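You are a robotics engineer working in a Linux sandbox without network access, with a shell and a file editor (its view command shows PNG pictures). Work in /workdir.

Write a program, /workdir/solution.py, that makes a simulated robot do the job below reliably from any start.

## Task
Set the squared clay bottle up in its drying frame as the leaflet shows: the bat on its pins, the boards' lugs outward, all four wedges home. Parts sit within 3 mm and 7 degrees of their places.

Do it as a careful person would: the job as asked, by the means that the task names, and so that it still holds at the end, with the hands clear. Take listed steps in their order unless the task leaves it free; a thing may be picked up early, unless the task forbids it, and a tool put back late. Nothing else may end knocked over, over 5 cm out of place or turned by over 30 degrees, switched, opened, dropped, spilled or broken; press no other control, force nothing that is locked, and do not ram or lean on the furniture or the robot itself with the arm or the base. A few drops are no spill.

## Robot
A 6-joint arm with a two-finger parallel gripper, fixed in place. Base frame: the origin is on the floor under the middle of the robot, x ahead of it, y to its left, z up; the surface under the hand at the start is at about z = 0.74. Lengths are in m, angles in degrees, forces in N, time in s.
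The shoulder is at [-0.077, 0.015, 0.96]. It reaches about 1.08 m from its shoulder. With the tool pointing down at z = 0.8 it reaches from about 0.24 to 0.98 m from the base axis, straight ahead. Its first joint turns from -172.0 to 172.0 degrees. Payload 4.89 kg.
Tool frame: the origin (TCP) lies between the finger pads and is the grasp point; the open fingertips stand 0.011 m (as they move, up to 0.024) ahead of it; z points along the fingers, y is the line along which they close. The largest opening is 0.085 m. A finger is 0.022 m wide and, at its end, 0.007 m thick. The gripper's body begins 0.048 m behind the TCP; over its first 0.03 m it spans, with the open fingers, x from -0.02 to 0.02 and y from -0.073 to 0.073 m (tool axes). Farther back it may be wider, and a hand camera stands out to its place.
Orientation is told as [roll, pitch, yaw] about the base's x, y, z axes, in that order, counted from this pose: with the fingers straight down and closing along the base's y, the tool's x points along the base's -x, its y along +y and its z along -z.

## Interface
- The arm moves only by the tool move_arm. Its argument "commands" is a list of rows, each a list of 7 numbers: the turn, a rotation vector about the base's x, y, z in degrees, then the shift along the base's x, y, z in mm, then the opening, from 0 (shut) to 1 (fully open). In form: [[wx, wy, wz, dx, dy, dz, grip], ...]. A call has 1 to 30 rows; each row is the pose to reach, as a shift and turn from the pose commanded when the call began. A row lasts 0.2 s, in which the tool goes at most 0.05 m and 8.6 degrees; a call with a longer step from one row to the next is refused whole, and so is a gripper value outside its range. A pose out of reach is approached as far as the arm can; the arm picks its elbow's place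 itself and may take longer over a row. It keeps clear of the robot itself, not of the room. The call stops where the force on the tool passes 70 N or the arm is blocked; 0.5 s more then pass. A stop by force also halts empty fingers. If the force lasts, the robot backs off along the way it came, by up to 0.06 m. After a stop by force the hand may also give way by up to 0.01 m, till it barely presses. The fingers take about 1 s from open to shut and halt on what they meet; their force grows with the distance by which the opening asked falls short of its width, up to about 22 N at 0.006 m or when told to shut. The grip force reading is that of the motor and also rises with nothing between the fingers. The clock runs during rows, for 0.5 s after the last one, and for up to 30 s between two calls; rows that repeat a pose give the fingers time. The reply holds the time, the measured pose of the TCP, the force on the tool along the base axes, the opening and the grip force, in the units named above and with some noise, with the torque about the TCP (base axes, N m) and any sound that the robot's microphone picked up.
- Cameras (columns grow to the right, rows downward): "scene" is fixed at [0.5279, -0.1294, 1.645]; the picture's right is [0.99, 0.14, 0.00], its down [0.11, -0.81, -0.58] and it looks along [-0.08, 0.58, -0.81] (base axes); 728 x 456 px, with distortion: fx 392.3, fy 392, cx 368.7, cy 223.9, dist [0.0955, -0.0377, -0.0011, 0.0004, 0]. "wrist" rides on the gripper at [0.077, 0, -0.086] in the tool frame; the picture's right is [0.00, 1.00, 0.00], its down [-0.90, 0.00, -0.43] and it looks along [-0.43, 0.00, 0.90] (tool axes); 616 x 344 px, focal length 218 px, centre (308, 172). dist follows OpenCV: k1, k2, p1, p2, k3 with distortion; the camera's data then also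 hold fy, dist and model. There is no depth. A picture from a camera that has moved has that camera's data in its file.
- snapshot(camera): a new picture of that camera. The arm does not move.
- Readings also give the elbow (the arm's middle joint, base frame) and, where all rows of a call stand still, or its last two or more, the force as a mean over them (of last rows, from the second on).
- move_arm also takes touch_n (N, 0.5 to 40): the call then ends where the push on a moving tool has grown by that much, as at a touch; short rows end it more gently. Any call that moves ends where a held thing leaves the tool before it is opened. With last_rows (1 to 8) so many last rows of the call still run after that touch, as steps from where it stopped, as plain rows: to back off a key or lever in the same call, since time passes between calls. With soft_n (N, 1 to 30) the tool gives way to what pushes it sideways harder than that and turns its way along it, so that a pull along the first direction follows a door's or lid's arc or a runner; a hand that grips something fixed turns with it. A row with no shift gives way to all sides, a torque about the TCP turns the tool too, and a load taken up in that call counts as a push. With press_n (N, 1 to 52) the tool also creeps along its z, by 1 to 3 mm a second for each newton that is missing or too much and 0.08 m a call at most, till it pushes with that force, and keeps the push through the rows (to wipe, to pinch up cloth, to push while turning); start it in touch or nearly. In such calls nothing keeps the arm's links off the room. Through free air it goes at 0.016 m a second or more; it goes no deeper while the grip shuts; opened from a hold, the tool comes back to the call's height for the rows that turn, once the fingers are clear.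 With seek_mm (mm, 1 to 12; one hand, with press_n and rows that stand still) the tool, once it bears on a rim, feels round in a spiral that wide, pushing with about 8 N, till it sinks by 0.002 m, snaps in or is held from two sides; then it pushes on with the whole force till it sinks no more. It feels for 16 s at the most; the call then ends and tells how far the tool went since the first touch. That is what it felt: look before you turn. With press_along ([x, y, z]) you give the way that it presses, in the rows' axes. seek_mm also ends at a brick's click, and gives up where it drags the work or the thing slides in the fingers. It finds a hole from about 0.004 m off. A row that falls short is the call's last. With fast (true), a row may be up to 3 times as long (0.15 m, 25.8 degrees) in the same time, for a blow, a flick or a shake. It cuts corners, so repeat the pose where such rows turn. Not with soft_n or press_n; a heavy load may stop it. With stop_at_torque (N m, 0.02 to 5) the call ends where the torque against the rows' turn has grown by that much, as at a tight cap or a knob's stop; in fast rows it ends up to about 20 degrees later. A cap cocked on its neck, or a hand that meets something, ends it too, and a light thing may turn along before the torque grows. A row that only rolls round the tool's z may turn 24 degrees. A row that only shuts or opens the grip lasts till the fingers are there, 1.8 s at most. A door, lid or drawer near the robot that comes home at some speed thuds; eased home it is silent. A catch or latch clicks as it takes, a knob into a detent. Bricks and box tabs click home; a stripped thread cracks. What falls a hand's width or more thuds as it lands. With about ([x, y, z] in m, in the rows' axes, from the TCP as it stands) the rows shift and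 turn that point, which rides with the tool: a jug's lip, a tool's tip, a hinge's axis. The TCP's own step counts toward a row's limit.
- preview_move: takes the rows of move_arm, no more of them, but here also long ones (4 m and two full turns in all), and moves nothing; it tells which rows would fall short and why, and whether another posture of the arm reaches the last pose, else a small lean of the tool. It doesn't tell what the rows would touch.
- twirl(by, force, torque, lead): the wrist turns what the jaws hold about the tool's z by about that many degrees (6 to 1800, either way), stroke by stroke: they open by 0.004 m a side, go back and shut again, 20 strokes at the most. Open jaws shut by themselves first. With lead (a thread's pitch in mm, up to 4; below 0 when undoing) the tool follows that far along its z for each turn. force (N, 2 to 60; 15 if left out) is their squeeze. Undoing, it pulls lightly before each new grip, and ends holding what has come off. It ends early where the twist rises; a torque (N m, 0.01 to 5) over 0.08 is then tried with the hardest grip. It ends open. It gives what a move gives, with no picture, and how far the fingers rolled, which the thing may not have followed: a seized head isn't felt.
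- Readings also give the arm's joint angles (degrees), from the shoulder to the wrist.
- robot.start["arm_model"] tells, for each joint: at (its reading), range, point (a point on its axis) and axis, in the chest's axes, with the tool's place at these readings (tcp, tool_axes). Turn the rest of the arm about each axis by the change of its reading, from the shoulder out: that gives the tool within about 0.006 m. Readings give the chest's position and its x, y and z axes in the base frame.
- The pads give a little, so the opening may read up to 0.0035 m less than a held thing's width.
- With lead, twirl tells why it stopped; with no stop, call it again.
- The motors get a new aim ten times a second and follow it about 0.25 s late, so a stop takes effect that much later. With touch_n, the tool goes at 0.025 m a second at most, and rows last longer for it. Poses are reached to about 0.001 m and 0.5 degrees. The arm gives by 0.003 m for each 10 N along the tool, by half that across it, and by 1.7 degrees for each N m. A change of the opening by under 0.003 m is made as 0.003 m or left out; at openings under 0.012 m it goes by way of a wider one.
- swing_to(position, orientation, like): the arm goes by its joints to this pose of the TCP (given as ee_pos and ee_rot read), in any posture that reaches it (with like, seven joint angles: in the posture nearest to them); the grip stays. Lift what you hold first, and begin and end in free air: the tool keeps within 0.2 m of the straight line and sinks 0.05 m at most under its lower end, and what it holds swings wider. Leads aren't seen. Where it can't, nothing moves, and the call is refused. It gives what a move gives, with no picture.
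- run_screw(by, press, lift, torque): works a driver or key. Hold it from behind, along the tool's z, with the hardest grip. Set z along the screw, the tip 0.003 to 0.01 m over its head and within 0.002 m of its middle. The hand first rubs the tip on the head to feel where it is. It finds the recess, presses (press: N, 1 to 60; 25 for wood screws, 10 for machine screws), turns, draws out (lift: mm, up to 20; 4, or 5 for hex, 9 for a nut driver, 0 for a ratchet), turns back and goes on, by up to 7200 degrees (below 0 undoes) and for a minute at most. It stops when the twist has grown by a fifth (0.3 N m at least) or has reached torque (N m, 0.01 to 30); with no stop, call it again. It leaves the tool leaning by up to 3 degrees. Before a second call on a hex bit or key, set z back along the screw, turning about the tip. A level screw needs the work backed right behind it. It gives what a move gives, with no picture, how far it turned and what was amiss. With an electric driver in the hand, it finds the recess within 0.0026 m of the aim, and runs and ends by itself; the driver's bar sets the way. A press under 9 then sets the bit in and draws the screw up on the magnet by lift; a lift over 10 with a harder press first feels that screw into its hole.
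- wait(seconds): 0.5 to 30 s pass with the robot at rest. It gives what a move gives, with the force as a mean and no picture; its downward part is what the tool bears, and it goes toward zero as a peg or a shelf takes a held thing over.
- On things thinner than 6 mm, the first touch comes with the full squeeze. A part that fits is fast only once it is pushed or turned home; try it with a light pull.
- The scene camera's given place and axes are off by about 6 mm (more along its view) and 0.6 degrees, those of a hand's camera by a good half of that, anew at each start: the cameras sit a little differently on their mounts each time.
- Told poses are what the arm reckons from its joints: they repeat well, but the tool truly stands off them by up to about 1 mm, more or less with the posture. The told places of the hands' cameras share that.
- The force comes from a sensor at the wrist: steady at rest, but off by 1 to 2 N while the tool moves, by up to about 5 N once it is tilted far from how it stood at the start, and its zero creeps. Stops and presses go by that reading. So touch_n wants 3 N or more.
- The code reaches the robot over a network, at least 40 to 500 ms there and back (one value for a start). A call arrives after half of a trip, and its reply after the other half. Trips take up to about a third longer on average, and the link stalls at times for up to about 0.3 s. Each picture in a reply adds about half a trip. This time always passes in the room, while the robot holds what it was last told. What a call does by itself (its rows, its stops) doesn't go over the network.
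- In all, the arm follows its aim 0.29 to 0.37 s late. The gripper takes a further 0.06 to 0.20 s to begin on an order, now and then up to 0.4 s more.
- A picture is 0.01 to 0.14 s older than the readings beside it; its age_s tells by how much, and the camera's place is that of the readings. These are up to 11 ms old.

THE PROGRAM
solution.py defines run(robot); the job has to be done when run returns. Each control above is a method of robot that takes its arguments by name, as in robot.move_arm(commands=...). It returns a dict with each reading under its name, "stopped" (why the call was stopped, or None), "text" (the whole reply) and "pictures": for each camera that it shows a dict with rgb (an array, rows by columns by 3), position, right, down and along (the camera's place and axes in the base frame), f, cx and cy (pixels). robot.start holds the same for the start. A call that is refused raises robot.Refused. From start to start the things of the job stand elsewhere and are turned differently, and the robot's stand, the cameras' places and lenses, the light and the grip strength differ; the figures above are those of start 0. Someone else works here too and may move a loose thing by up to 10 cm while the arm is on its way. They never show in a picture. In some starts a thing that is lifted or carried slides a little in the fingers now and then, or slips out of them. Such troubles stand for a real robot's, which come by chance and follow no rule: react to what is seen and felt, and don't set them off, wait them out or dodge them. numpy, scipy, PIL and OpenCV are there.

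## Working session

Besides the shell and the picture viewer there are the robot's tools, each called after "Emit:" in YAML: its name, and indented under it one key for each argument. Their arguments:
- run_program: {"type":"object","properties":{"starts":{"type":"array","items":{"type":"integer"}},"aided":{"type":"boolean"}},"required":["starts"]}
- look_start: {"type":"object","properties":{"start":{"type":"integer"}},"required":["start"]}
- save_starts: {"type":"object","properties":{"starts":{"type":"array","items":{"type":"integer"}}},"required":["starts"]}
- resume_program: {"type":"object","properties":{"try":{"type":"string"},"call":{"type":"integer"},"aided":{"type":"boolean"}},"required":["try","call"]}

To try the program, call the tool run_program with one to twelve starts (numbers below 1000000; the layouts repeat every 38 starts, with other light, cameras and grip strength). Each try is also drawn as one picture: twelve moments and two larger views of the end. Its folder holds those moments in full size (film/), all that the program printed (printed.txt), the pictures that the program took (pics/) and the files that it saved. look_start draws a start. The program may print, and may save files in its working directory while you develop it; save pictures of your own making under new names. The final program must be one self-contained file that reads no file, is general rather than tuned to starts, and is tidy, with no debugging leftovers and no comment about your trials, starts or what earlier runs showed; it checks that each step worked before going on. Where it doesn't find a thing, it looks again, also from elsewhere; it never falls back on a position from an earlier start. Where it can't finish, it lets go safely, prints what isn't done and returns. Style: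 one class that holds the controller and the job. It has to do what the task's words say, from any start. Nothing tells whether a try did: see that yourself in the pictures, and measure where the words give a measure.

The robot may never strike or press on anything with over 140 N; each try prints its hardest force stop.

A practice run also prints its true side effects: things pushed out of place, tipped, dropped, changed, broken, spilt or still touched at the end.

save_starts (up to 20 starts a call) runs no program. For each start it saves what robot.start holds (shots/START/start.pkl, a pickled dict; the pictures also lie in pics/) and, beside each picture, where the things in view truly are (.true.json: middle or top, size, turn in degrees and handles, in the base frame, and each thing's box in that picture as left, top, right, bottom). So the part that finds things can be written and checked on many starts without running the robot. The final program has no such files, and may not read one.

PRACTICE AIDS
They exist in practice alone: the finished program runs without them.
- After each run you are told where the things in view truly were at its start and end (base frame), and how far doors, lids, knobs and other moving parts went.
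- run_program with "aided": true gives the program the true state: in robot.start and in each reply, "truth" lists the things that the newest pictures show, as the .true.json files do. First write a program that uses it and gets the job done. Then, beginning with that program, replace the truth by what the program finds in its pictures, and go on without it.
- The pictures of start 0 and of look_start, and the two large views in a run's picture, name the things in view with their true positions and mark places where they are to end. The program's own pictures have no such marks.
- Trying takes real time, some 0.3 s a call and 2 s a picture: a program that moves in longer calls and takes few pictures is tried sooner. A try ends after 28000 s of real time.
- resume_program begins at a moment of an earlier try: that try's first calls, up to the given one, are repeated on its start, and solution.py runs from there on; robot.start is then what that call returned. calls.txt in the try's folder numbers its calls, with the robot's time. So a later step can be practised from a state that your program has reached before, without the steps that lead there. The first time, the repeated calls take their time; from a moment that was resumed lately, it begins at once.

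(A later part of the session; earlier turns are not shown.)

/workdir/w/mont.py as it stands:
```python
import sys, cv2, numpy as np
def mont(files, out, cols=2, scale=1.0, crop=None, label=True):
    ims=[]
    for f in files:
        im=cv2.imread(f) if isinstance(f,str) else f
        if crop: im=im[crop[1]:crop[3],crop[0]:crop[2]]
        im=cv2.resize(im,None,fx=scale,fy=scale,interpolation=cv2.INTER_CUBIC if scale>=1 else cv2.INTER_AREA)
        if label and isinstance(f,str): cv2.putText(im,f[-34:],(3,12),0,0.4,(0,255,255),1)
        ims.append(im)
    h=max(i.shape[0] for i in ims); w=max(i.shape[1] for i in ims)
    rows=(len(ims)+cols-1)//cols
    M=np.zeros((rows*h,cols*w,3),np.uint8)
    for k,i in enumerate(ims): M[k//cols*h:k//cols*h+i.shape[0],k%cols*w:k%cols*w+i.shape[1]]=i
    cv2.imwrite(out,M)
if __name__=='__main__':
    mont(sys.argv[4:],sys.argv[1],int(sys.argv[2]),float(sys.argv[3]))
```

Emit:
run_program:
  starts: [10]
  aided: true

```text
start 10: the program ran to its end; ended at 68 s after 50 calls; force stops 0; side effects: none; picture: runs/004_start10/film.png
truly, at the start (base frame, m): slotted bat middle [0.684, 0.211, 0.783], turned -74.0 degrees; squared clay bottle middle [0.751, -0.007, 0.815], turned 168.0 degrees; wooden collar middle [0.798, -0.168, 0.748], turned 157.0 degrees; drying board middle [0.395, -0.337, 0.798], turned 32.0 degrees; drying board middle [0.468, -0.253, 0.746], turned 18.0 degrees; drying board middle [0.467, -0.17, 0.756], turned 176.0 degrees; drying board middle [0.606, -0.279, 0.746], turned -79.0 degrees; red wedge middle [0.491, 0.385, 0.777], turned -69.0 degrees; red wedge middle [0.535, 0.402, 0.777], turned -69.0 degrees; red wedge middle [0.58, 0.419, 0.777], turned -69.0 degrees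; red wedge middle [0.625, 0.435, 0.777], turned -69.0 degrees; wedge rack middle [0.564, 0.412, 0.762], turned -69.0 degrees; leaflet middle [0.943, 0.224, 0.873], turned -90.0 degrees
truly, at the end (base frame, m): slotted bat middle [0.684, 0.211, 0.783], turned -74.0 degrees; squared clay bottle middle [0.751, -0.007, 0.815], turned 168.0 degrees; wooden collar middle [0.798, -0.168, 0.748], turned 157.0 degrees; drying board middle [0.395, -0.337, 0.798], turned 32.0 degrees; drying board middle [0.468, -0.253, 0.746], turned 18.0 degrees; drying board middle [0.467, -0.17, 0.756], turned 176.0 degrees; drying board middle [0.606, -0.279, 0.746], turned -79.0 degrees; red wedge middle [0.491, 0.385, 0.777], turned -69.0 degrees; red wedge middle [0.535, 0.402, 0.777], turned -69.0 degrees; red wedge middle [0.58, 0.419, 0.777], turned -69.0 degrees; red wedge middle [0.625, 0.435, 0.777], turned -69.0 degrees; board rack middle [0.62, -0.355, 0.753], turned -90.0 degrees
0.1, 0.3]
torque: [-0.03, -0.02, -0.02]
grip_width: 0.0851
grip_force: 0.2
joint angles: [-7.5, 2.0, 0.0, 99.3, 101.2, 90.0, -7.3]
elbow: [0.0759, 0.0048, 1.3852]
joints allow a turn about the tool's z of: [180.0, -160.0]
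chest position: [0.0001, -0.0002, 0.9601]
chest axes: [[1.0, 0.0, 0.0], [0.0, 1.0, 0.0], [0.0, 0.0, 1.0]] dict_keys(['stopped', 'text', 't', 'ee_pos', 'ee_rot', 'force', 'torque', 'grip_width', 'grip_force', 'joint angles', 'elbow', "joints allow a turn about the tool's z of", 'chest position', 'chest axes', 'truth', 'pictures']) dict_keys([])
[0.81589813 0.224      1.0116928 ] [  0.  -42.5   0. ]
t: 3.9
ee_pos: [0.8152, 0.2243, 1.012]
ee_rot: [0.0, -42.3, -0.1]
force: [-0.5, -2.3, 0.7]
torque: [0.25, 0.01, 0.26]
grip_width: 0.0851
grip_force: 0.0
joint angles: [8.6, 29.7, 0.0, 91.8, 163.5, 95.8, 6.4]
elbow: [0.2669, 0.0381, 1.329]
joints allow a turn about the tool's z of: [160.0, -180.0]
chest position: [0.0001, -0.0002, 0.9601]
chest axes: [[1.0, 0.0, 0.0], [0.0, 1.0, 0.0], [0.0, 0.0, 1.0]]
[0.87526149 0.34       0.97459845] [  0.  -42.5   0. ]
t: 5.9
ee_pos: [0.8752, 0.3404, 0.9744]
ee_rot: [-0.1, -42.3, -0.1]
force: [-0.2, -2.4, 0.4]
torque: [0.26, 0.0, 0.26]
grip_width: 0.0851
grip_force: 0.1
joint angles: [17.1, 44.5, 0.0, 72.1, 157.6, 101.5, 12.9]
elbow: [0.343, 0.0941, 1.2629]
joints allow a turn about the tool's z of: [160.0, -180.0]
chest position: [0.0001, -0.0002, 0.9601]
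chest axes: [[1.0, 0.0001, 0.0], [-0.0001, 1.0, 0.0], [0.0, 0.0, 1.0]]
[0.87526149 0.24       0.97459845] [  0.  -42.5   0. ]
t: 7.7
ee_pos: [0.8756, 0.2396, 0.9745]
ee_rot: [0.0, -42.4, -0.1]
force: [-0.1, -2.0, 0.1]
torque: [0.22, 0.01, 0.22]
grip_width: 0.0851
grip_force: 0.0
joint angles: [9.1, 39.6, 0.0, 81.2, 162.9, 96.2, 6.8]
elbow: [0.3271, 0.0499, 1.2871]
joints allow a turn about the tool's z of: [160.0, -180.0]
chest position: [0.0001, -0.0002, 0.9601]
chest axes: [[1.0, -0.0001, 0.0], [0.0001, 1.0, 0.0], [0.0, 0.0, 1.0]]
[0.87526149 0.12       0.97459845] [  0.  -42.5   0. ]
t: 9.5
ee_pos: [0.8751, 0.12, 0.9743]
ee_rot: [0.1, -42.4, -0.1]
force: [-0.2, -2.1, 0.0]
torque: [0.23, -0.01, 0.24]
grip_width: 0.0851
grip_force: 0.2
joint angles: [-1.2, 36.0, 0.0, 87.8, 166.2, 89.2, -0.8]
elbow: [0.3099, 0.002, 1.3039]
joints allow a turn about the tool's z of: [170.0, -170.0]
chest position: [0.0001, -0.0002, 0.9601]
chest axes: [[1.0, -0.0001, 0.0], [0.0001, 1.0, 0.0], [0.0, 0.0, 1.0]]
taken dict_keys(['stopped', 'text', 'taken', 'truth', 'pictures'])
```

```bash
cd /workdir; ls -R runs/004_start10 | head -80; head -c 1500 runs/004_start10/printed.txt; head -20 runs/004_start10/calls.txt
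```

```text
runs/004_start10:
calls.txt
film
film.png
log.pkl
pics
printed.txt
solution.py

runs/004_start10/film:
00_0s.png
01_6s.png
02_12s.png
03_19s.png
04_25s.png
05_31s.png
06_43s.png
07_49s.png
08_54s.png
09_59s.png
10_66s.png
11_68s.png

runs/004_start10/pics:
000_scene.json
000_scene.png
000_wrist.json
000_wrist.png
003_wrist.json
003_wrist.png
006_wrist.json
006_wrist.png
008_wrist.json
008_wrist.png
010_wrist.json
010_wrist.png
015_wrist.json
015_wrist.png
020_wrist.json
020_wrist.png
025_wrist.json
025_wrist.png
029_wrist.json
029_wrist.png
034_wrist.json
034_wrist.png
039_wrist.json
039_wrist.png
045_wrist.json
045_wrist.png
050_wrist.json
050_wrist.png
055_wrist.json
055_wrist.png
060_wrist.json
060_wrist.png
/workdir/runs/004_start10 ['.link', 'solution.py', 'printed.txt', 'pics'] ['Refused', 'start']
t: 1.3
ee_pos: [0.5722, 0.0683, 1.0652]
ee_rot: [0.1, 0.1, -0.1]
force: [-0.2, 0.1, 0.3]
torque: [-0.03, -0.02, -0.02]
grip_width: 0.0851
grip_force: 0.2
joint angles: [-7.5, 2.0, 0.0, 99.3, 101.2, 90.0, -7.3]
elbow: [0.0759, 0.0048, 1.3852]
joints allow a turn about the tool's z of: [180.0, -160.0]
chest position: [0.0001, -0.0002, 0.9601]
chest axes: [[1.0, 0.0, 0.0], [0.0, 1.0, 0.0], [0.0, 0.0, 1.0]] dict_keys(['stopped', 'text', 't', 'ee_pos', 'ee_rot', 'force', 'torque', 'grip_width', 'grip_force', 'joint angles', 'elbow', "joints allow a turn about the tool's z of", 'chest position', 'chest axes', 'truth', 'pictures']) dict_keys([])
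[0.81589813 0.224      1.0116928 ] [  0.  -42.5   0. ]
t: 3.9
ee_pos: [0.8152, 0.2243, 1.012]
ee_rot: [0.0, -42.3, -0.1]
force: [-0.5, -2.3, 0.7]
torque: [0.25, 0.01, 0.26]
grip_width: 0.0851
grip_force: 0.0
joint angles: [8.6, 29.7, 0.0, 91.8, 163.5, 95.8, 6.4]
elbow: [0.2669, 0.0381, 1.329]
joints allow a turn about the tool's z of: [160.0, -180.0]
chest position: [0.0001, -0.0002, 0.9601]
chest axes: [[1.0, 0.0, 0.0], [0.0, 1.0, 0.0], [0.0, 0.0, 1.0]]
[0.87526149 0.34       0.97459845] [  0.  -42.5   0. ]
t: 5.9
ee_pos: [0.8752, 0.3404, 0.9744]
ee_rot: [-0.1, -42.3, -0.1]
force: [-0.2, -2.4, 0.4]
torque: [0.26, 0.0, 0.26]
grip_width: 0.0851
grip_force: 0.1
joint angles: [17.1, 44.5, 0.0, 72.1, 157.6, 101.5, 12.9]
elbow: [0.343, 0.0941, 1.2629]
j1 1.3 s move_arm
2 3.9 s move_arm
3 4.1 s snapshot
4 5.9 s move_arm
5 6.1 s snapshot
6 7.7 s move_arm
7 7.9 s snapshot
8 9.5 s move_arm
9 9.7 s snapshot
10 12.3 s move_arm
11 14.3 s move_arm
12 15.9 s move_arm
13 16.0 s snapshot
14 17.3 s move_arm
15 19.3 s move_arm
16 20.5 s move_arm
17 20.6 s snapshot
18 21.9 s move_arm
19 24.1 s move_arm
20 25.3 s move_arm
```

```bash
cd /workdir; python3 - <<'E'
import sys; sys.path.insert(0,'w')
from mont import mont
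import cv2
ims=[cv2.rotate(cv2.imread(f'runs/004_start10/pics/{k}_wrist.png'),cv2.ROTATE_180) for k in ('003','006','008','010')]
mont(ims,'w/m1.png',2,1.5)
E
```

```text
(no output)
```

View /workdir/w/m1.png

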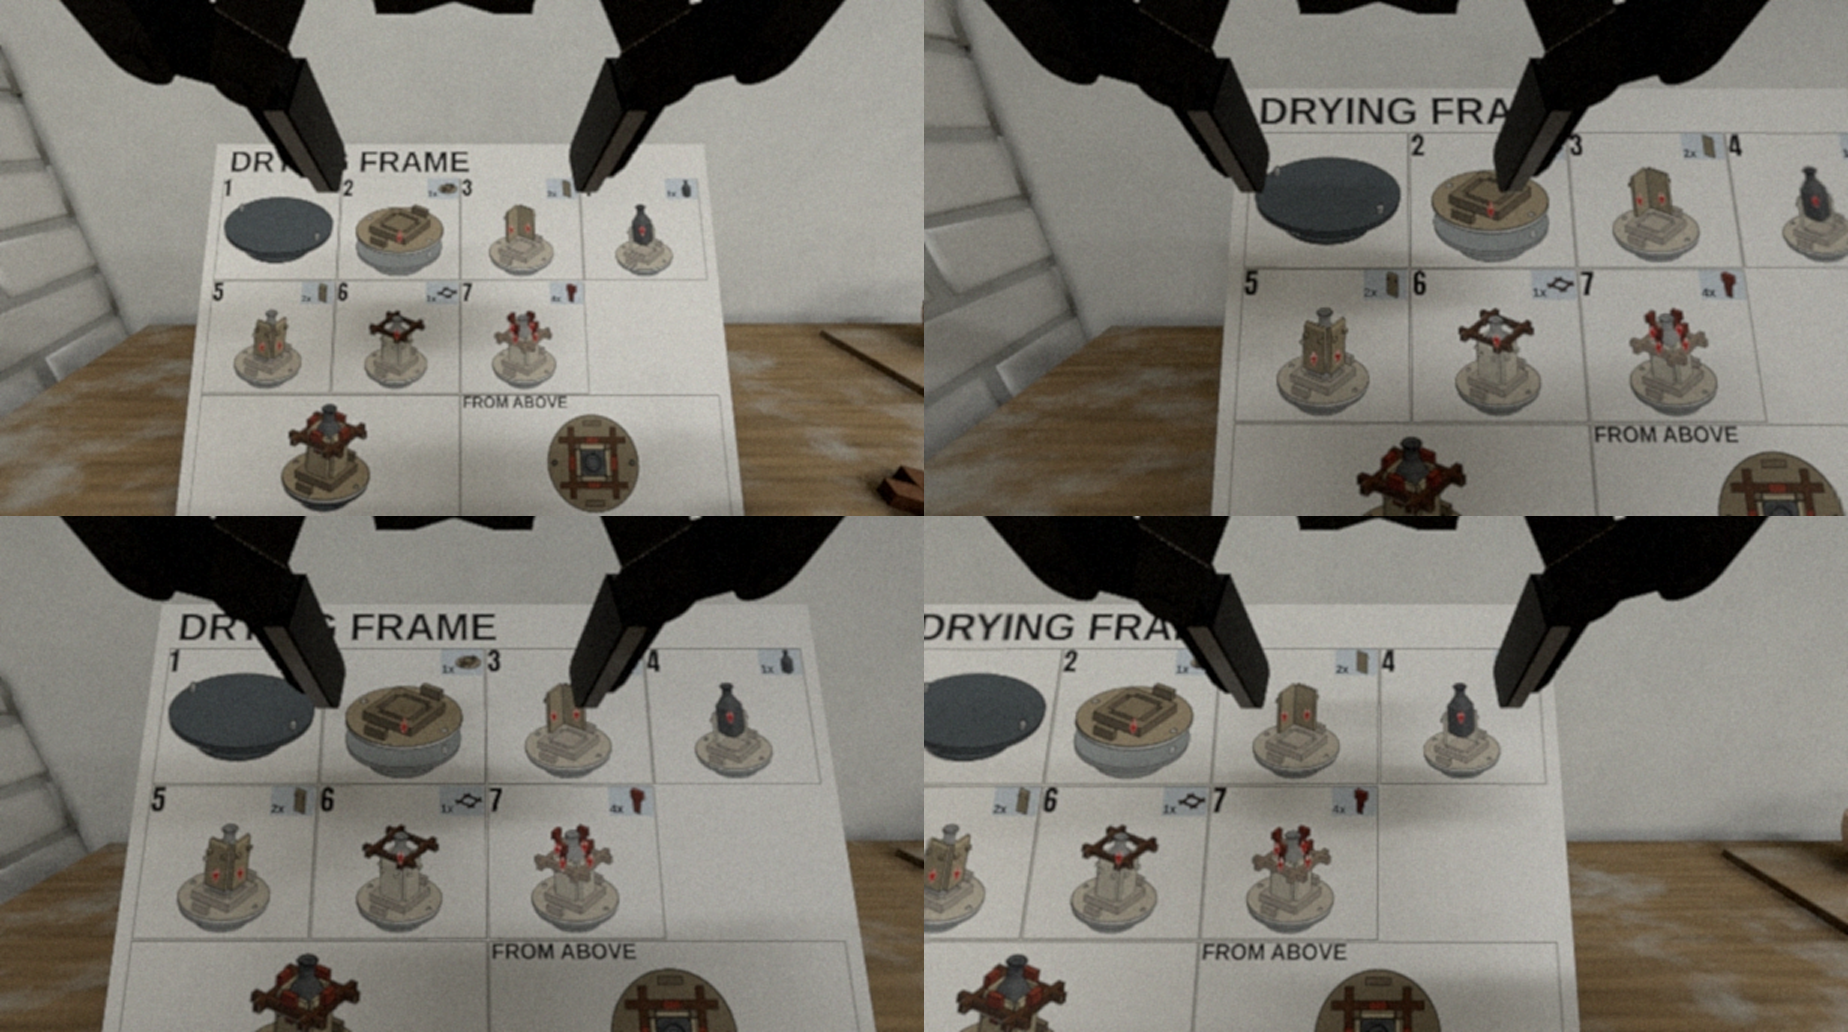

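```bash
cd /workdir; python3 - <<'E'
import sys; sys.path.insert(0,'w')
from mont import mont
import cv2
ims=[f'runs/004_start10/pics/{k}_wrist.png' for k in ('015','020','025','029','034','039','045','050','055','060')]
mont(ims,'w/m1.png',3,1.5,crop=(110,0,506,280))
E
python3 - <<'E'
import cv2,numpy as np
for s in range(38):
    im=cv2.imread(f'/workdir/shots/{s}/pics/000_wrist.png').astype(np.float32)
    g=im.mean(2)
    gx=np.abs(cv2.Sobel(cv2.GaussianBlur(g,(0,0),0.6),cv2.CV_32F,1,0)); g2=np.abs(cv2.Sobel(cv2.GaussianBlur(g,(0,0),2),cv2.CV_32F,1,0))
    m=g2>np.percentile(g2,99)
    noise=np.median(np.abs(cv2.Laplacian(g,cv2.CV_32F)))
    import json
    j=json.load(open(f'/workdir/shots/{s}/pics/000_wrist.json'))
    print(s,im.shape,round(j['f']),'dist' in j,'sharp %.2f noise %.1f mean'%(np.percentile(gx,99.7)/np.percentile(g2,99.7),noise),im.mean((0,1)).round())
E
```

```text
0 (344, 616, 3) 218 False sharp 2.13 noise 6.3 mean [ 80. 100. 113.]
1 (344, 616, 3) 218 False sharp 2.07 noise 4.3 mean [73. 90. 96.]
2 (344, 616, 3) 218 False sharp 2.26 noise 3.7 mean [ 81. 104. 121.]
3 (344, 616, 3) 218 False sharp 2.20 noise 6.7 mean [ 70.  92. 104.]
4 (344, 616, 3) 218 False sharp 2.07 noise 2.7 mean [ 78. 103. 115.]
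5 (344, 616, 3) 218 False sharp 1.60 noise 4.0 mean [ 67.  94. 113.]
6 (344, 616, 3) 218 False sharp 2.23 noise 4.7 mean [ 79.  98. 108.]
7 (344, 616, 3) 218 False sharp 1.81 noise 3.3 mean [ 94. 117. 125.]
8 (344, 616, 3) 218 False sharp 1.96 noise 3.3 mean [ 82.  95. 101.]
9 (344, 616, 3) 218 False sharp 2.21 noise 6.0 mean [ 84. 102. 113.]
10 (344, 616, 3) 218 False sharp 1.76 noise 5.3 mean [ 82.  98. 109.]
11 (344, 616, 3) 218 False sharp 1.91 noise 3.7 mean [ 78.  98. 107.]
12 (344, 616, 3) 218 False sharp 1.91 noise 3.7 mean [ 88. 108. 123.]
13 (344, 616, 3) 218 False sharp 2.05 noise 3.0 mean [ 72.  95. 106.]
14 (344, 616, 3) 218 False sharp 1.95 noise 4.0 mean [ 79.  95. 106.]
15 (344, 616, 3) 218 False sharp 1.93 noise 4.3 mean [61. 81. 92.]
16 (344, 616, 3) 218 False sharp 2.07 noise 4.7 mean [ 77.  98. 105.]
17 (344, 616, 3) 218 False sharp 1.96 noise 5.7 mean [106. 135. 150.]
18 (344, 616, 3) 218 False sharp 1.65 noise 2.7 mean [ 97. 119. 134.]
19 (344, 616, 3) 218 False sharp 1.92 noise 4.7 mean [ 81. 103. 118.]
20 (344, 616, 3) 218 False sharp 1.75 noise 5.7 mean [114. 131. 143.]
21 (344, 616, 3) 218 False sharp 1.90 noise 4.7 mean [ 75.  95. 105.]
22 (344, 616, 3) 218 False sharp 2.13 noise 3.0 mean [68. 85. 90.]
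23 (344, 616, 3) 218 False sharp 2.19 noise 4.0 mean [ 73.  95. 112.]
24 (344, 616, 3) 218 False sharp 1.89 noise 3.0 mean [100. 113. 118.]
25 (344, 616, 3) 218 False sharp 2.06 noise 3.3 mean [ 95. 111. 116.]
26 (344, 616, 3) 218 False sharp 2.05 noise 6.3 mean [ 66.  94. 117.]
27 (344, 616, 3) 218 False sharp 1.86 noise 2.7 mean [ 84. 103. 110.]
28 (344, 616, 3) 218 False sharp 2.02 noise 6.0 mean [ 71.  90. 101.]
29 (344, 616, 3) 218 False sharp 2.08 noise 2.7 mean [ 87. 109. 122.]
30 (344, 616, 3) 218 False sharp 1.76 noise 2.0 mean [82. 92. 88.]
31 (344, 616, 3) 218 False sharp 2.11 noise 4.3 mean [117. 141. 154.]
32 (344, 616, 3) 218 False sharp 2.04 noise 3.7 mean [ 83. 105. 116.]
33 (344, 616, 3) 218 False sharp 1.84 noise 5.3 mean [ 99. 130. 152.]
34 (344, 616, 3) 218 False sharp 2.07 noise 3.7 mean [ 86. 111. 121.]
35 (344, 616, 3) 218 False sharp 2.23 noise 5.3 mean [ 80. 104. 117.]
36 (344, 616, 3) 218 False sharp 2.05 noise 4.0 mean [ 73.  96. 107.]
37 (344, 616, 3) 218 False sharp 2.20 noise 3.7 mean [ 99. 119. 132.]
```

View /workdir/w/m1.png

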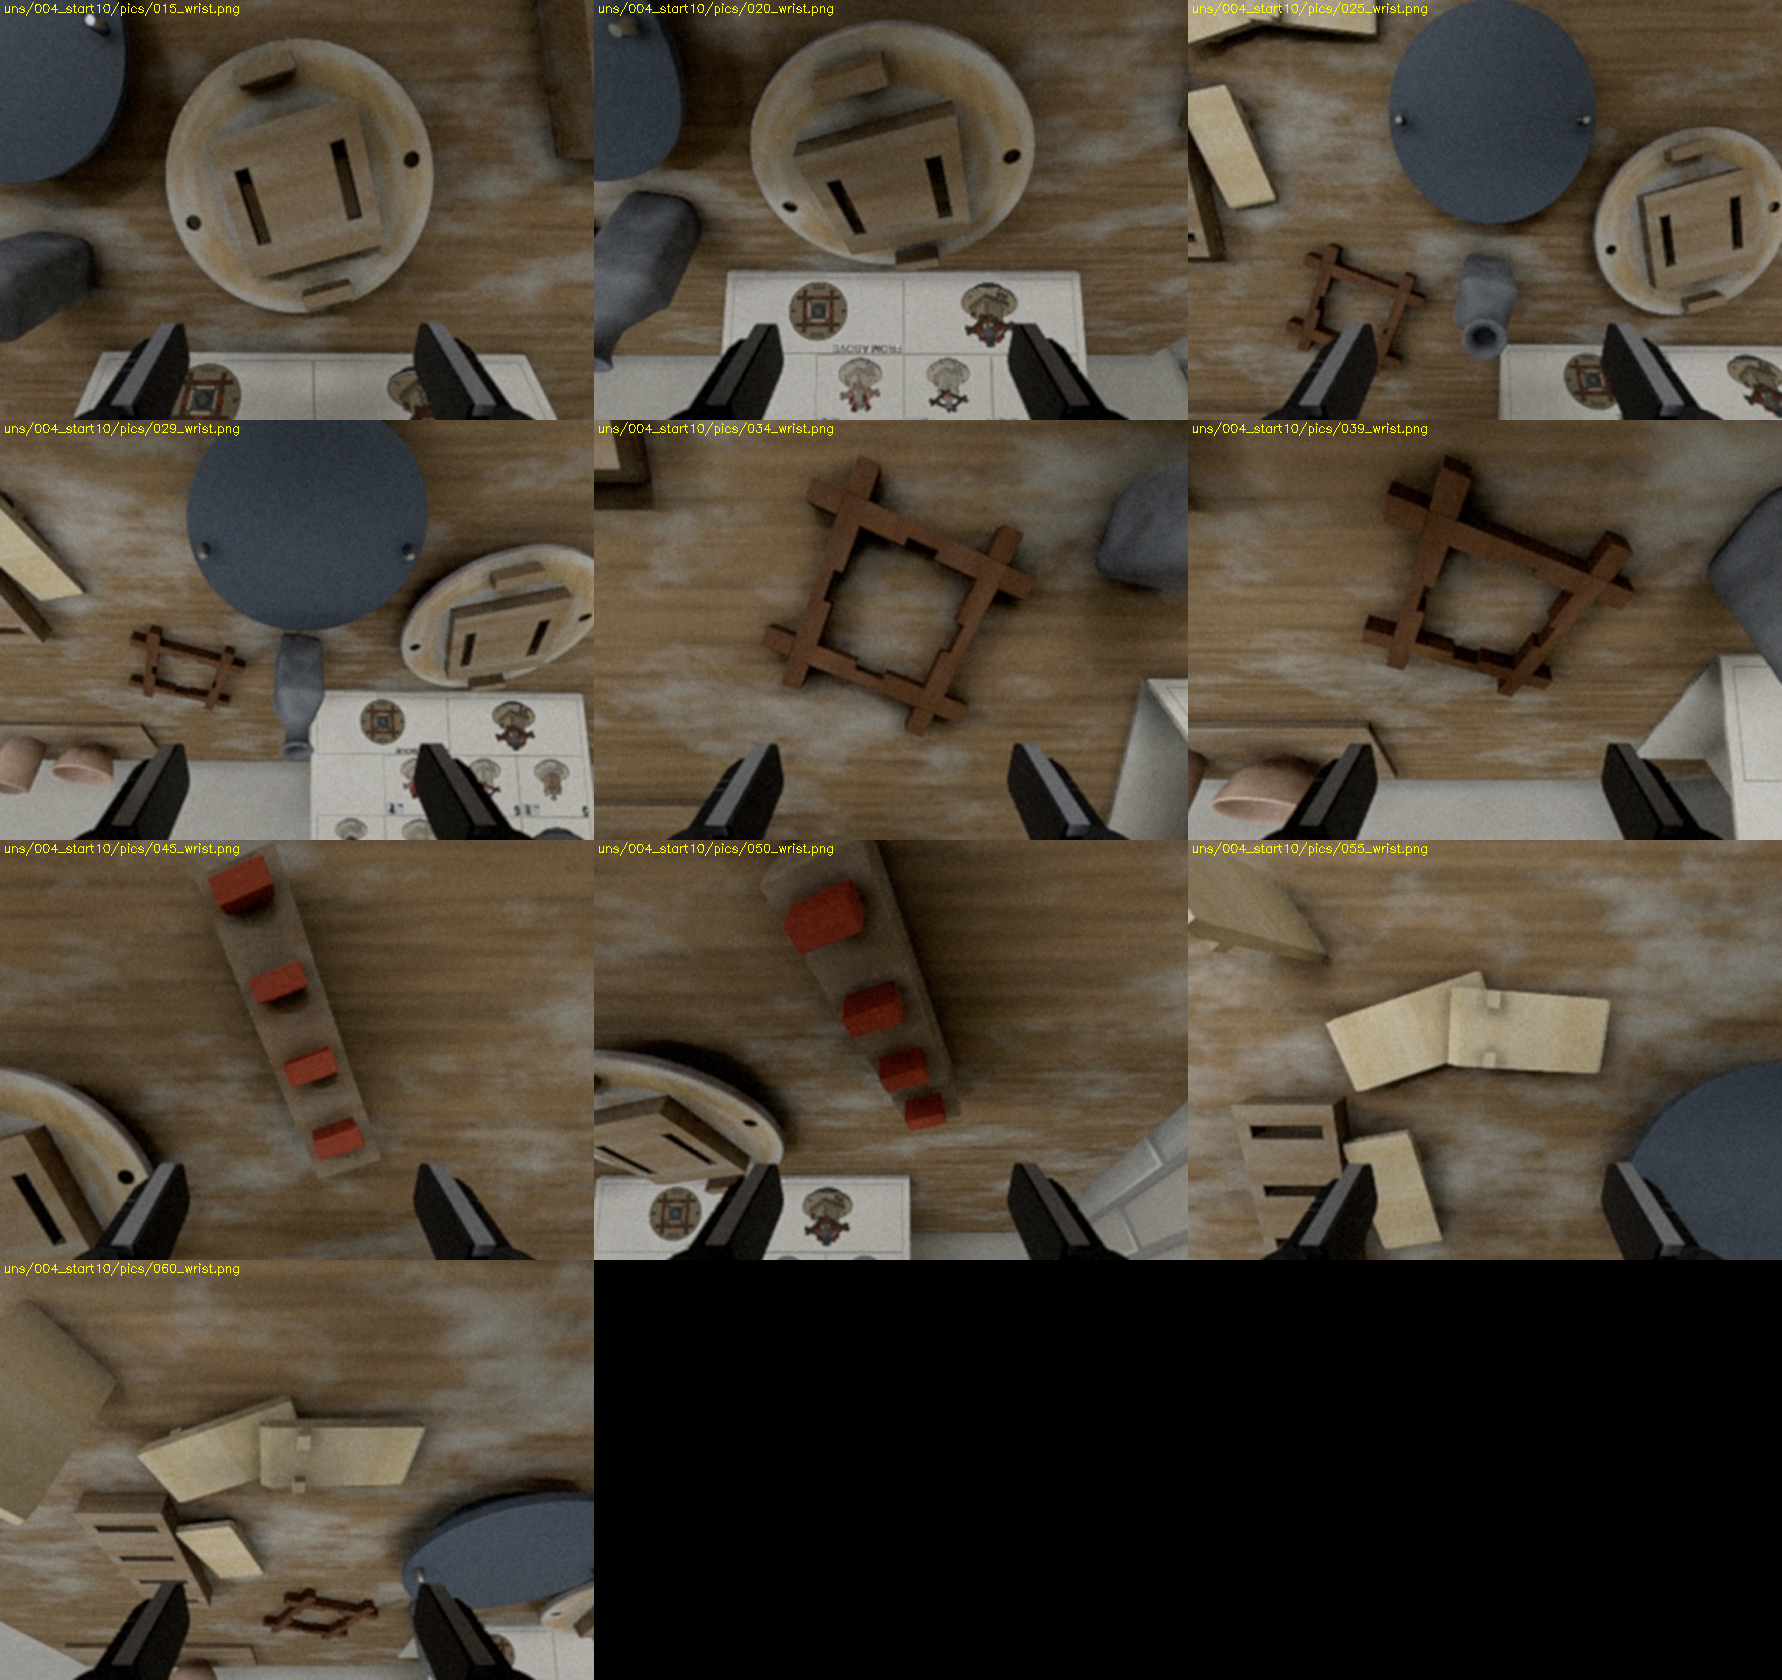

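```bash
cd /workdir; cat > w/base.py <<'E'
import numpy as np, time, pickle, json
from scipy.spatial.transform import Rotation as Rot
np.set_printoptions(precision=4,suppress=True,linewidth=150)
R0=np.diag([-1.,1.,-1.])
def rpy2R(r): return Rot.from_euler('xyz',r,degrees=True).as_matrix()@R0
def R2rpy(R): return Rot.from_matrix(R@R0).as_euler('xyz',degrees=True)
def rv(v): return Rot.from_rotvec(v,degrees=True).as_matrix()
def Rz(a): return rv([0,0,a])
CAM=np.array([0.077,0,-0.086])
def ik(p,R):
    z=R[:,2]; W=np.array(p)-0.242*z-[0.06,0,0.96]
    rho=np.hypot(W[0],W[1]); j1=np.arctan2(W[1],W[0])-np.arcsin(0.134/rho)
    u=np.array([np.cos(j1),np.sin(j1),0]); v=np.array([-u[1],u[0],0])
    n=np.cross(z,v); n/=np.linalg.norm(n)
    w1=W-0.1*n; a,b=w1@u,w1[2]; d=np.hypot(a,b)
    c=(d*d-0.425**2-0.392**2)/(2*0.425*0.392)
    if abs(c)>1: return None
    j4=np.arccos(c); j2=np.arctan2(a,b)-np.arctan2(0.392*np.sin(j4),0.425+0.392*c)
    th=np.arctan2(n@u,n[2]); j5=j2+j4+np.pi/2-th
    j6=np.arccos(z@v); j7=np.arctan2(n@R[:,1],-n@R[:,0])
    return np.degrees([j1,j2,0,j4,j5,j6,j7])
class Arm:
    def __init__(s,robot):
        s.robot=robot; s.last=robot.start
        s.p=np.array(s.last['ee_pos'],float); s.R=rpy2R(s.last['ee_rot']); s.g=1.0
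        s.log=[]
    def sync(s):
        s.p=np.array(s.last['ee_pos'],float); s.R=rpy2R(s.last['ee_rot'])
    def go(s,p=None,R=None,g=None,step=0.04,ang=8,hold=1,**kw):
        p=s.p if p is None else np.array(p,float); R=s.R if R is None else R; g=s.g if g is None else g
        w=Rot.from_matrix(R@s.R.T).as_rotvec(degrees=True); d=p-s.p
        n=int(max(1,np.ceil(np.linalg.norm(d)/step),np.ceil(np.linalg.norm(w)/ang)))
        while n>0:
            m=min(n,28)
            rows=[list(w*k/n)+list(1000*d*k/n)+[g] for k in range(1,m+1)]
            if m==n: rows+=[rows[-1]]*min(hold,30-m)
            s.last=s.robot.move_arm(commands=[[float(x) for x in r] for r in rows],**kw)
            s.g=g
            if s.last['stopped']:
                print('stopped',s.last['stopped'],s.last['ee_pos'],s.last['force']); s.sync(); return s.last
            s.p=s.p+d*m/n; s.R=rv(w*m/n)@s.R
            d=d*(n-m)/n; w=w*(n-m)/n; n-=m
        return s.last
    def travel(s,p,R,zsafe=0.98):
        q=ik(p,R)
        if q is None or abs(q[6])>172: print('unreachable',p,R2rpy(R),q); return False
        if s.p[2]<zsafe: s.go([s.p[0],s.p[1],zsafe],hold=0)
        up=np.array([p[0],p[1],max(p[2],zsafe)])
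        if ik(up,R) is None: up=np.array(p)
        q0=s.last['joint angles']
        if abs(q[6]-q0[6])>100:
            s.go((s.p+up)/2,s.R@rv([0,0,(q[6]-q0[6])/2]),hold=0)
        s.go(up,R,hold=0); s.go(p,R); return True
    def snap(s,cam='wrist',name=None):
        r=s.robot.snapshot(camera=cam)
        s.log.append(dict(name=name,cam=cam,pic=r['pictures'][cam],read={k:v for k,v in s.last.items() if k not in('pictures',)},truth=r.get('truth'),p=s.p.copy(),R=s.R.copy()))
        return r
    def view(s,target,dist,az,tilt,off=12):
        R=Rz(az)@rv([0,-(tilt-25.5+off),0])@R0
        ray=Rz(az)@np.array([np.sin(np.radians(tilt)),0,-np.cos(np.radians(tilt))])
        c=np.array(target)-dist*ray
        return c-R@CAM,R
    def save(s,fn='log.pkl'):
        pickle.dump(s.log,open(fn,'wb'))
E
python3 - <<'E'
import sys; sys.path.insert(0,'/workdir/w')
from base import *
print(ik([-0.0089, 0.6282, 1.0178],rpy2R([0,0,0.1])),[84.0, 19.1, 0.0, 86.0, 105.1, 90.0, 84.0])
print(ik([0.8752, 0.3404, 0.9744],rpy2R([-0.1, -42.3, -0.1])),[17.1, 44.5, 0.0, 72.1, 157.6, 101.5, 12.9])
import pickle
for s in range(0,38,3):
    m=pickle.load(open(f'/workdir/shots/{s}/start.pkl','rb')); print(s,m['arm_model']['point'][0],m['chest position'],m['arm_model']['range'][0], ik(m['ee_pos'],rpy2R(m['ee_rot']))-m['joint angles'])
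E
```

```text
[ 84.0174  19.0974   0.      85.956  105.0534  90.      83.9174] [84.0, 19.1, 0.0, 86.0, 105.1, 90.0, 84.0]
[ 17.117   44.4786   0.      72.1051 157.5567 101.588   12.9135] [17.1, 44.5, 0.0, 72.1, 157.6, 101.5, 12.9]
0 [0.06, 0.0, 0.0] [-0.0, 0.0001, 0.96] [-170.0, 170.0] [ 0.0174 -0.0026  0.     -0.044  -0.0466  0.     -0.0826]
3 [0.06, 0.0, 0.0] [0.0, -0.0002, 0.9598] [-170.0, 170.0] [ 0.0483 -0.0681  0.      0.0803  0.0122  0.     -0.0517]
6 [0.06, 0.0, 0.0] [-0.0001, -0.0001, 0.9599] [-170.0, 170.0] [ 0.0092 -0.023   0.     -0.0295 -0.0525  0.      0.0092]
9 [0.06, 0.0, 0.0] [0.0, 0.0001, 0.9599] [-170.0, 170.0] [ 0.0342 -0.0258  0.     -0.0526  0.0216  0.     -0.0658]
12 [0.06, 0.0, 0.0] [-0.0, 0.0001, 0.9601] [-170.0, 170.0] [ 0.0621  0.0386  0.     -0.0195 -0.0722  0.0004 -0.0378]
15 [0.06, 0.0, 0.0] [-0.0, 0.0001, 0.9598] [-170.0, 170.0] [-0.0179 -0.037   0.      0.0588  0.0217  0.     -0.0179]
18 [0.06, 0.0, 0.0] [0.0001, 0.0, 0.96] [-170.0, 170.0] [ 0.0665 -0.0138  0.      0.0478  0.048  -0.001   0.0665]
21 [0.06, 0.0, 0.0] [-0.0001, 0.0001, 0.96] [-170.0, 170.0] [ 0.0099 -0.06    0.      0.0606  0.0009 -0.008   0.0099]
24 [0.06, 0.0, 0.0] [-0.0001, -0.0001, 0.9601] [-170.0, 170.0] [-0.0535 -0.0072  0.      0.0941 -0.013   0.     -0.0535]
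27 [0.06, 0.0, 0.0] [0.0001, -0.0002, 0.9601] [-170.0, 170.0] [-0.0401  0.0301  0.     -0.0464 -0.0163  0.     -0.0401]
30 [0.06, 0.0, 0.0] [-0.0, -0.0, 0.9599] [-170.0, 170.0] [-0.0406 -0.0477  0.      0.0411  0.0386 -0.0303  0.0595]
33 [0.06, 0.0, 0.0] [-0.0002, 0.0, 0.96] [-170.0, 170.0] [ 0.0261 -0.0045  0.      0.0774  0.0729  0.      0.0261]
36 [0.06, 0.0, 0.0] [0.0001, 0.0001, 0.9598] [-170.0, 170.0] [ 0.022  -0.0246  0.      0.0562 -0.0251 -0.0295  0.0221]
```

```bash
cd /workdir; python3 w/mont.py w/m1.png 2 1.1 shots/{22,23,25,28,32,37}/pics/000_scene.png; cat shots/22/pics/000_scene.json;  python3 -c "
import json
for t in json.load(open('shots/22/pics/000_scene.true.json'))['things']: print(t)"
```

```text
{"position": [-0.2063, 0.4809, 1.6847], "right": [-0.0117, -0.9999, 0.0], "down": [-0.8083, 0.0095, -0.5887], "along": [0.5887, -0.0069, -0.8083], "f": 485.1, "cx": 368.7, "cy": 223.9, "fy": 484.8, "dist": [0.0955, -0.0377, -0.0011, 0.0004, 0], "model": "radial", "age_s": 0.093}{'name': 'slotted bat', 'centre': [0.291, 0.631, 0.783], 'size': [0.2, 0.2, 0.027], 'yaw': -34.0, 'tilt': 0, 'foot_top_z': [0.77, 0.797], 'box': [245, 243, 340, 328]}
{'name': 'squared clay bottle', 'centre': [0.46, 0.237, 0.815], 'size': [0.056, 0.056, 0.15], 'yaw': -112.0, 'tilt': 0, 'foot_top_z': [0.74, 0.89], 'box': [453, 181, 487, 238]}
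{'name': 'wooden collar', 'centre': [0.737, 0.518, 0.748], 'size': [0.148, 0.148, 0.016], 'yaw': -83.0, 'tilt': 0, 'foot_top_z': [0.74, 0.756], 'box': [322, 120, 380, 167]}
{'name': 'drying board', 'centre': [0.743, 0.252, 0.806], 'size': [0.054, 0.018, 0.116], 'yaw': -35.0, 'tilt': 0, 'foot_top_z': [0.748, 0.864], 'box': [441, 100, 462, 143]}
{'name': 'drying board', 'centre': [0.58, 0.349, 0.746], 'size': [0.054, 0.018, 0.116], 'yaw': 157.0, 'tilt': 84, 'foot_top_z': [0.732, 0.761], 'box': [391, 170, 442, 204]}
{'name': 'drying board', 'centre': [0.554, 0.171, 0.746], 'size': [0.054, 0.018, 0.116], 'yaw': 74.0, 'tilt': 84, 'foot_top_z': [0.732, 0.761], 'box': [480, 173, 503, 217]}
{'name': 'drying board', 'centre': [0.722, 0.093, 0.798], 'size': [0.054, 0.018, 0.116], 'yaw': 46.0, 'tilt': 0, 'foot_top_z': [0.74, 0.856], 'box': [498, 110, 529, 154]}
{'name': 'red wedge', 'centre': [0.154, 0.706, 0.777], 'size': [0.028, 0.013, 0.054], 'yaw': -19.0, 'tilt': 0, 'foot_top_z': [0.75, 0.804], 'box': [239, 332, 253, 351]}
{'name': 'red wedge', 'centre': [0.169, 0.751, 0.777], 'size': [0.028, 0.013, 0.054], 'yaw': -19.0, 'tilt': 0, 'foot_top_z': [0.75, 0.804], 'box': [216, 325, 231, 343]}
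{'name': 'red wedge', 'centre': [0.185, 0.796, 0.777], 'size': [0.028, 0.013, 0.054], 'yaw': -19.0, 'tilt': 0, 'foot_top_z': [0.75, 0.804], 'box': [193, 318, 209, 336]}
{'name': 'red wedge', 'centre': [0.2, 0.842, 0.777], 'size': [0.028, 0.013, 0.054], 'yaw': -19.0, 'tilt': 0, 'foot_top_z': [0.75, 0.804], 'box': [171, 311, 187, 329]}
{'name': 'board rack', 'centre': [0.79, 0.319, 0.753], 'size': [0.076, 0.2, 0.026], 'yaw': -35.0, 'tilt': 0, 'foot_top_z': [0.74, 0.766], 'box': [385, 102, 462, 154]}
```

View /workdir/w/m1.png

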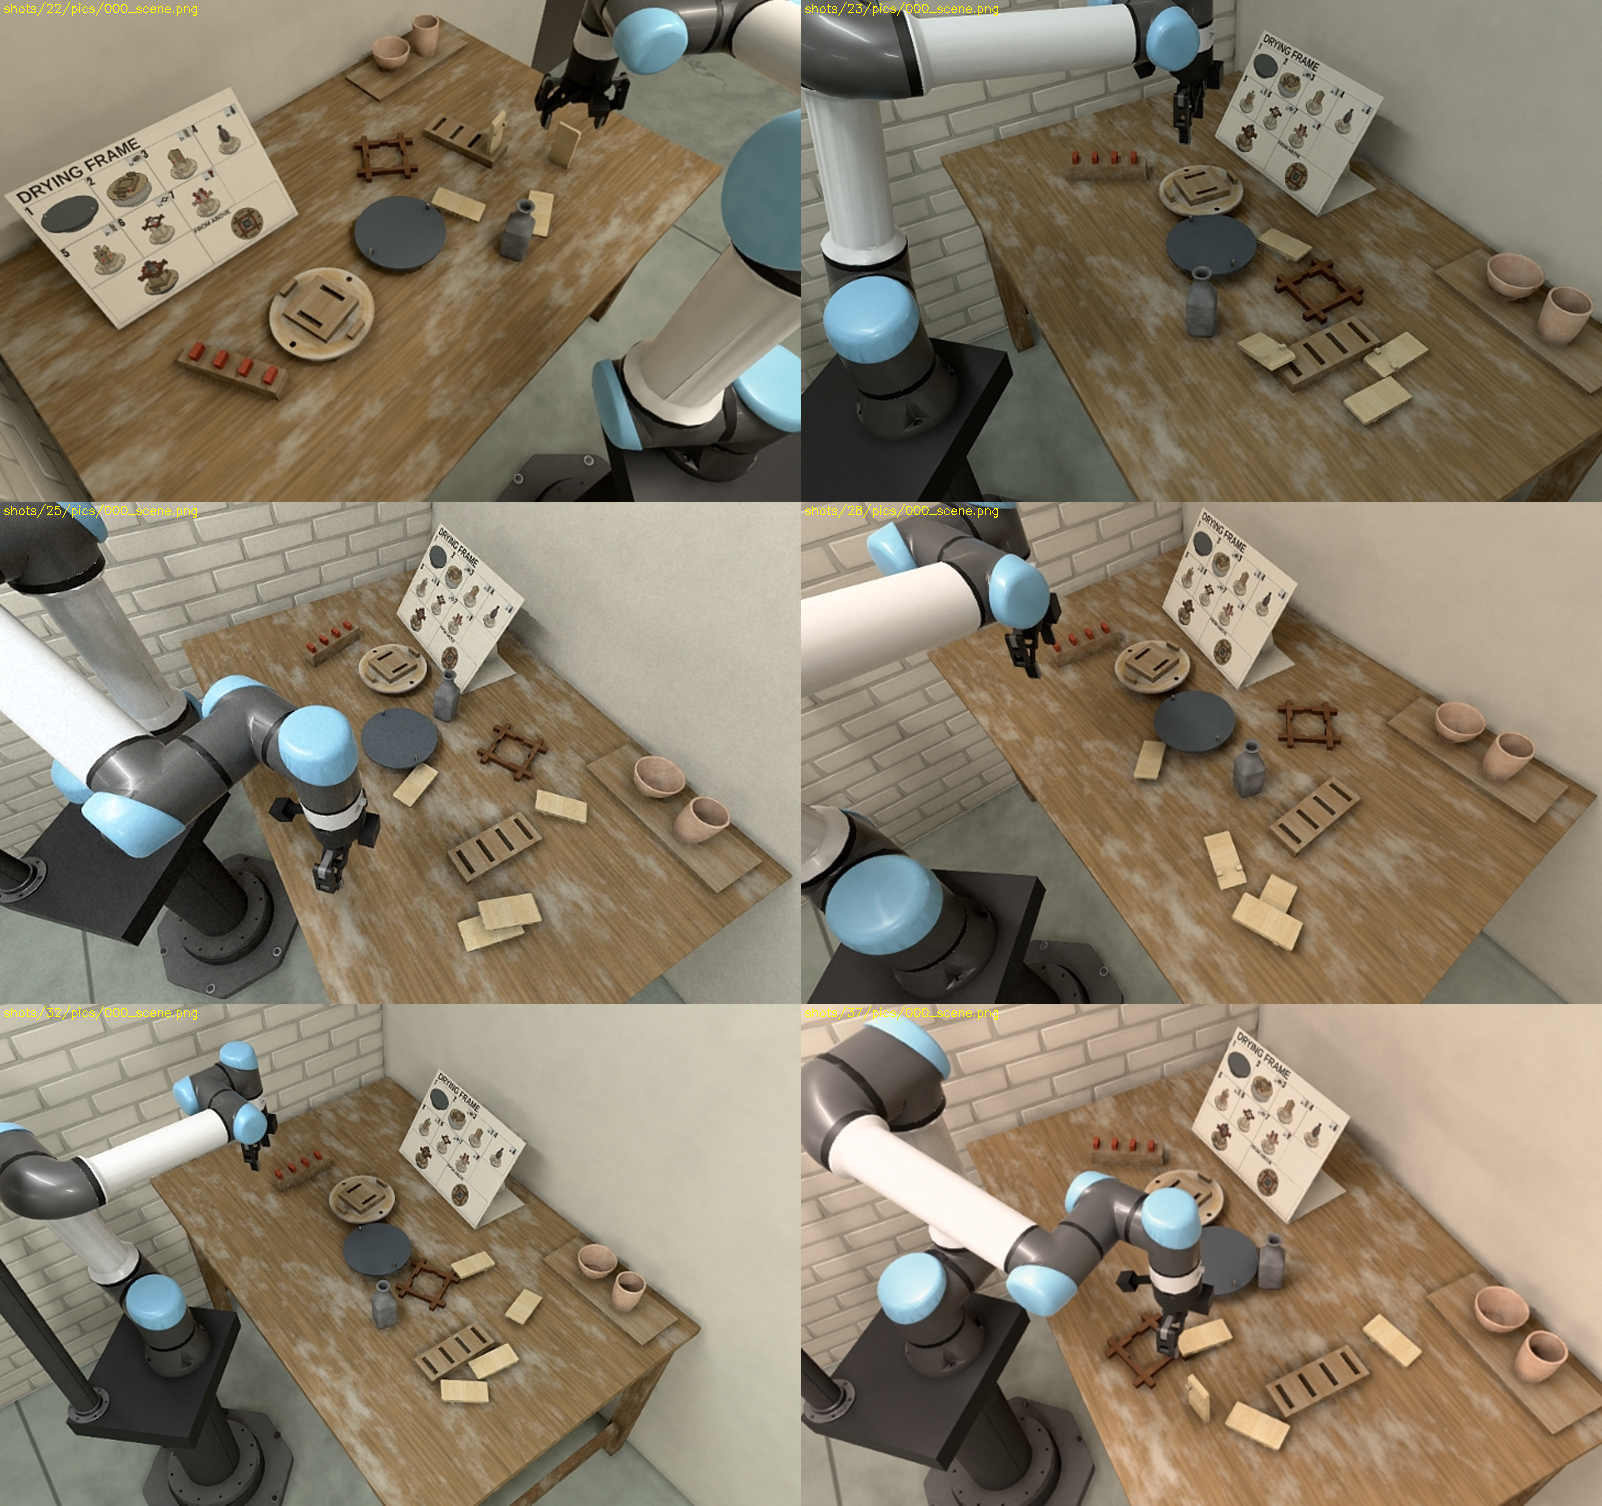

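```bash
cd /workdir; cat w/base.py > solution.py; cat >> solution.py <<'E'
def run(robot):
    a=Arm(robot)
    def shoot(name,t,d,az,tilt,off=12):
        p,R=a.view(t,d,az,tilt,off)
        if a.travel(p,R): a.snap(name=name)
    # leaflet
    A=Rz(55); L=np.array([0.501,0.916,0.873])
    up=np.array([0.57,0,0.82])
    for k,(u,y) in enumerate(((0.07,0.06),(0.07,-0.1),(-0.02,0.1),(-0.02,-0.03),(-0.1,0.1),(-0.1,-0.1))):
        shoot('leaf%d'%k,L+A@(up*u+[0,y,0]),0.165,55,52,2)
    a.go([0.4,0.7,1.05],rpy2R([0,0,50]))
    B=[0.291,0.631,0.795]
    for az,tilt,d in ((56,0,0.2),(146,10,0.17),(-34,10,0.17),(56,35,0.17),(146,35,0.17),(-34,35,0.17),(100,50,0.2)): shoot('bat',B,d,az,tilt,6)
    for az,tilt,d in ((71,10,0.17),(-19,40,0.16),(161,40,0.16),(71,45,0.17)): shoot('wedge',[0.175,0.77,0.79],d,az,tilt,6)
    for az,tilt,d in ((55,0,0.2),(55,45,0.22),(-35,40,0.2)): shoot('wheel',[0.503,0.52,0.79],d,az,tilt,8)
    for az,tilt,d in ((7,0,0.16),(97,10,0.15),(7,35,0.16),(97,35,0.15)): shoot('collar',[0.737,0.518,0.755],d,az,tilt,6)
    for az,tilt,d in ((55,0,0.22),(-35,20,0.2),(145,20,0.2)): shoot('rack',[0.8,0.335,0.766],d,az,tilt,8)
    for az,tilt,d in ((46,55,0.2),(-44,55,0.2),(136,45,0.2),(0,55,0.2)): shoot('board',[0.722,0.093,0.81],d,az,tilt,12)
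    for az,tilt,d in ((68,60,0.24),(113,55,0.24),(-22,55,0.24),(-22,0,0.24)): shoot('bottle',[0.46,0.237,0.83],d,az,tilt,14)
    for az,tilt,d in ((-23,50,0.17),(67,0,0.17)): shoot('flat',[0.58,0.349,0.75],d,az,tilt,10)
    a.go([a.p[0],a.p[1],1.0])
    for yaw in (0,-90):
        a.travel([0.15,0.48,1.22],rpy2R([0,0,yaw])); a.snap('scene','hand')
    a.travel([0.15,0.48,1.25],rpy2R([0,-40,90])); a.snap('scene','hand')
    a.save()
E
```

```text
(no output)
```

Emit:
run_program:
  starts: [22]
  aided: true

```text
start 22: the program ran to its end; ended at 252 s after 155 calls; force stops 0; side effects: none; picture: runs/005_start22/film.png
truly, at the start (base frame, m): slotted bat middle [0.291, 0.631, 0.783], turned -34.0 degrees; squared clay bottle middle [0.46, 0.237, 0.815], turned -112.0 degrees; wooden collar middle [0.737, 0.518, 0.748], turned -83.0 degrees; drying board middle [0.743, 0.252, 0.806], turned -35.0 degrees; drying board middle [0.58, 0.349, 0.746], turned 157.0 degrees; drying board middle [0.554, 0.171, 0.746], turned 74.0 degrees; drying board middle [0.722, 0.093, 0.798], turned 46.0 degrees; red wedge middle [0.154, 0.706, 0.777], turned -19.0 degrees; red wedge middle [0.169, 0.751, 0.777], turned -19.0 degrees; red wedge middle [0.185, 0.796, 0.777], turned -19.0 degrees; red wedge middle [0.2, 0.842, 0.777], turned -19.0 degrees; board rack middle [0.79, 0.319, 0.753], turned -35.0 degrees
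truly, at the end (base frame, m): slotted bat middle [0.291, 0.631, 0.783], turned -34.0 degrees; squared clay bottle middle [0.46, 0.237, 0.815], turned -112.0 degrees; wooden collar middle [0.737, 0.518, 0.748], turned -83.0 degrees; drying board middle [0.743, 0.252, 0.806], turned -35.0 degrees; drying board middle [0.58, 0.349, 0.746], turned 157.0 degrees; drying board middle [0.554, 0.171, 0.746], turned 74.0 degrees; red wedge middle [0.154, 0.706, 0.777], turned -19.0 degrees; red wedge middle [0.169, 0.751, 0.777], turned -19.0 degrees; red wedge middle [0.185, 0.796, 0.777], turned -19.0 degrees; red wedge middle [0.2, 0.842, 0.777], turned -19.0 degrees
unreachable [0.4625 0.9656 0.9931] [  0.  -28.5  55. ] None
unreachable [0.5936 0.8739 0.9931] [  0.  -28.5  55. ] None
unreachable [0.7805 0.5233 0.8082] [ 0.  19.5  7. ] None
unreachable [0.8273 0.374  0.8808] [ 0.  17.5 55. ] None
```

```bash
cd /workdir; cat > w/show.py <<'E'
import sys,pickle,cv2,numpy as np
sys.path.insert(0,'/workdir/w')
from mont import mont
def show(log,names,out,cols,scale,crop=None,rot=False,gain=1.0):
    ims=[]
    for i,e in enumerate(log):
        if e['name'] and any(e['name'].startswith(n) for n in names):
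            im=e['pic']['rgb'][:,:,::-1].copy()
            if crop: im=im[crop[1]:crop[3],crop[0]:crop[2]].copy()
            if rot: im=cv2.rotate(im,cv2.ROTATE_180)
            im=np.clip(im*gain,0,255).astype(np.uint8)
            im=cv2.resize(im,None,fx=scale,fy=scale,interpolation=cv2.INTER_CUBIC)
            cv2.putText(im,f"{i} {e['name']}",(3,14),0,0.5,(0,255,255),1); ims.append(im)
    mont(ims,out,cols,1.0)
E
python3 - <<'E'
import sys; sys.path.insert(0,'/workdir/w')
from show import *
log=pickle.load(open('/workdir/runs/005_start22/log.pkl','rb'))
show(log,['leaf'],'/workdir/w/m1.png',2,2.2,(130,20,500,260),True,1.3)
show(log,['bat'],'/workdir/w/m2.png',3,1.6,(130,0,486,280),False,1.4)
E
```

```text
(no output)
```

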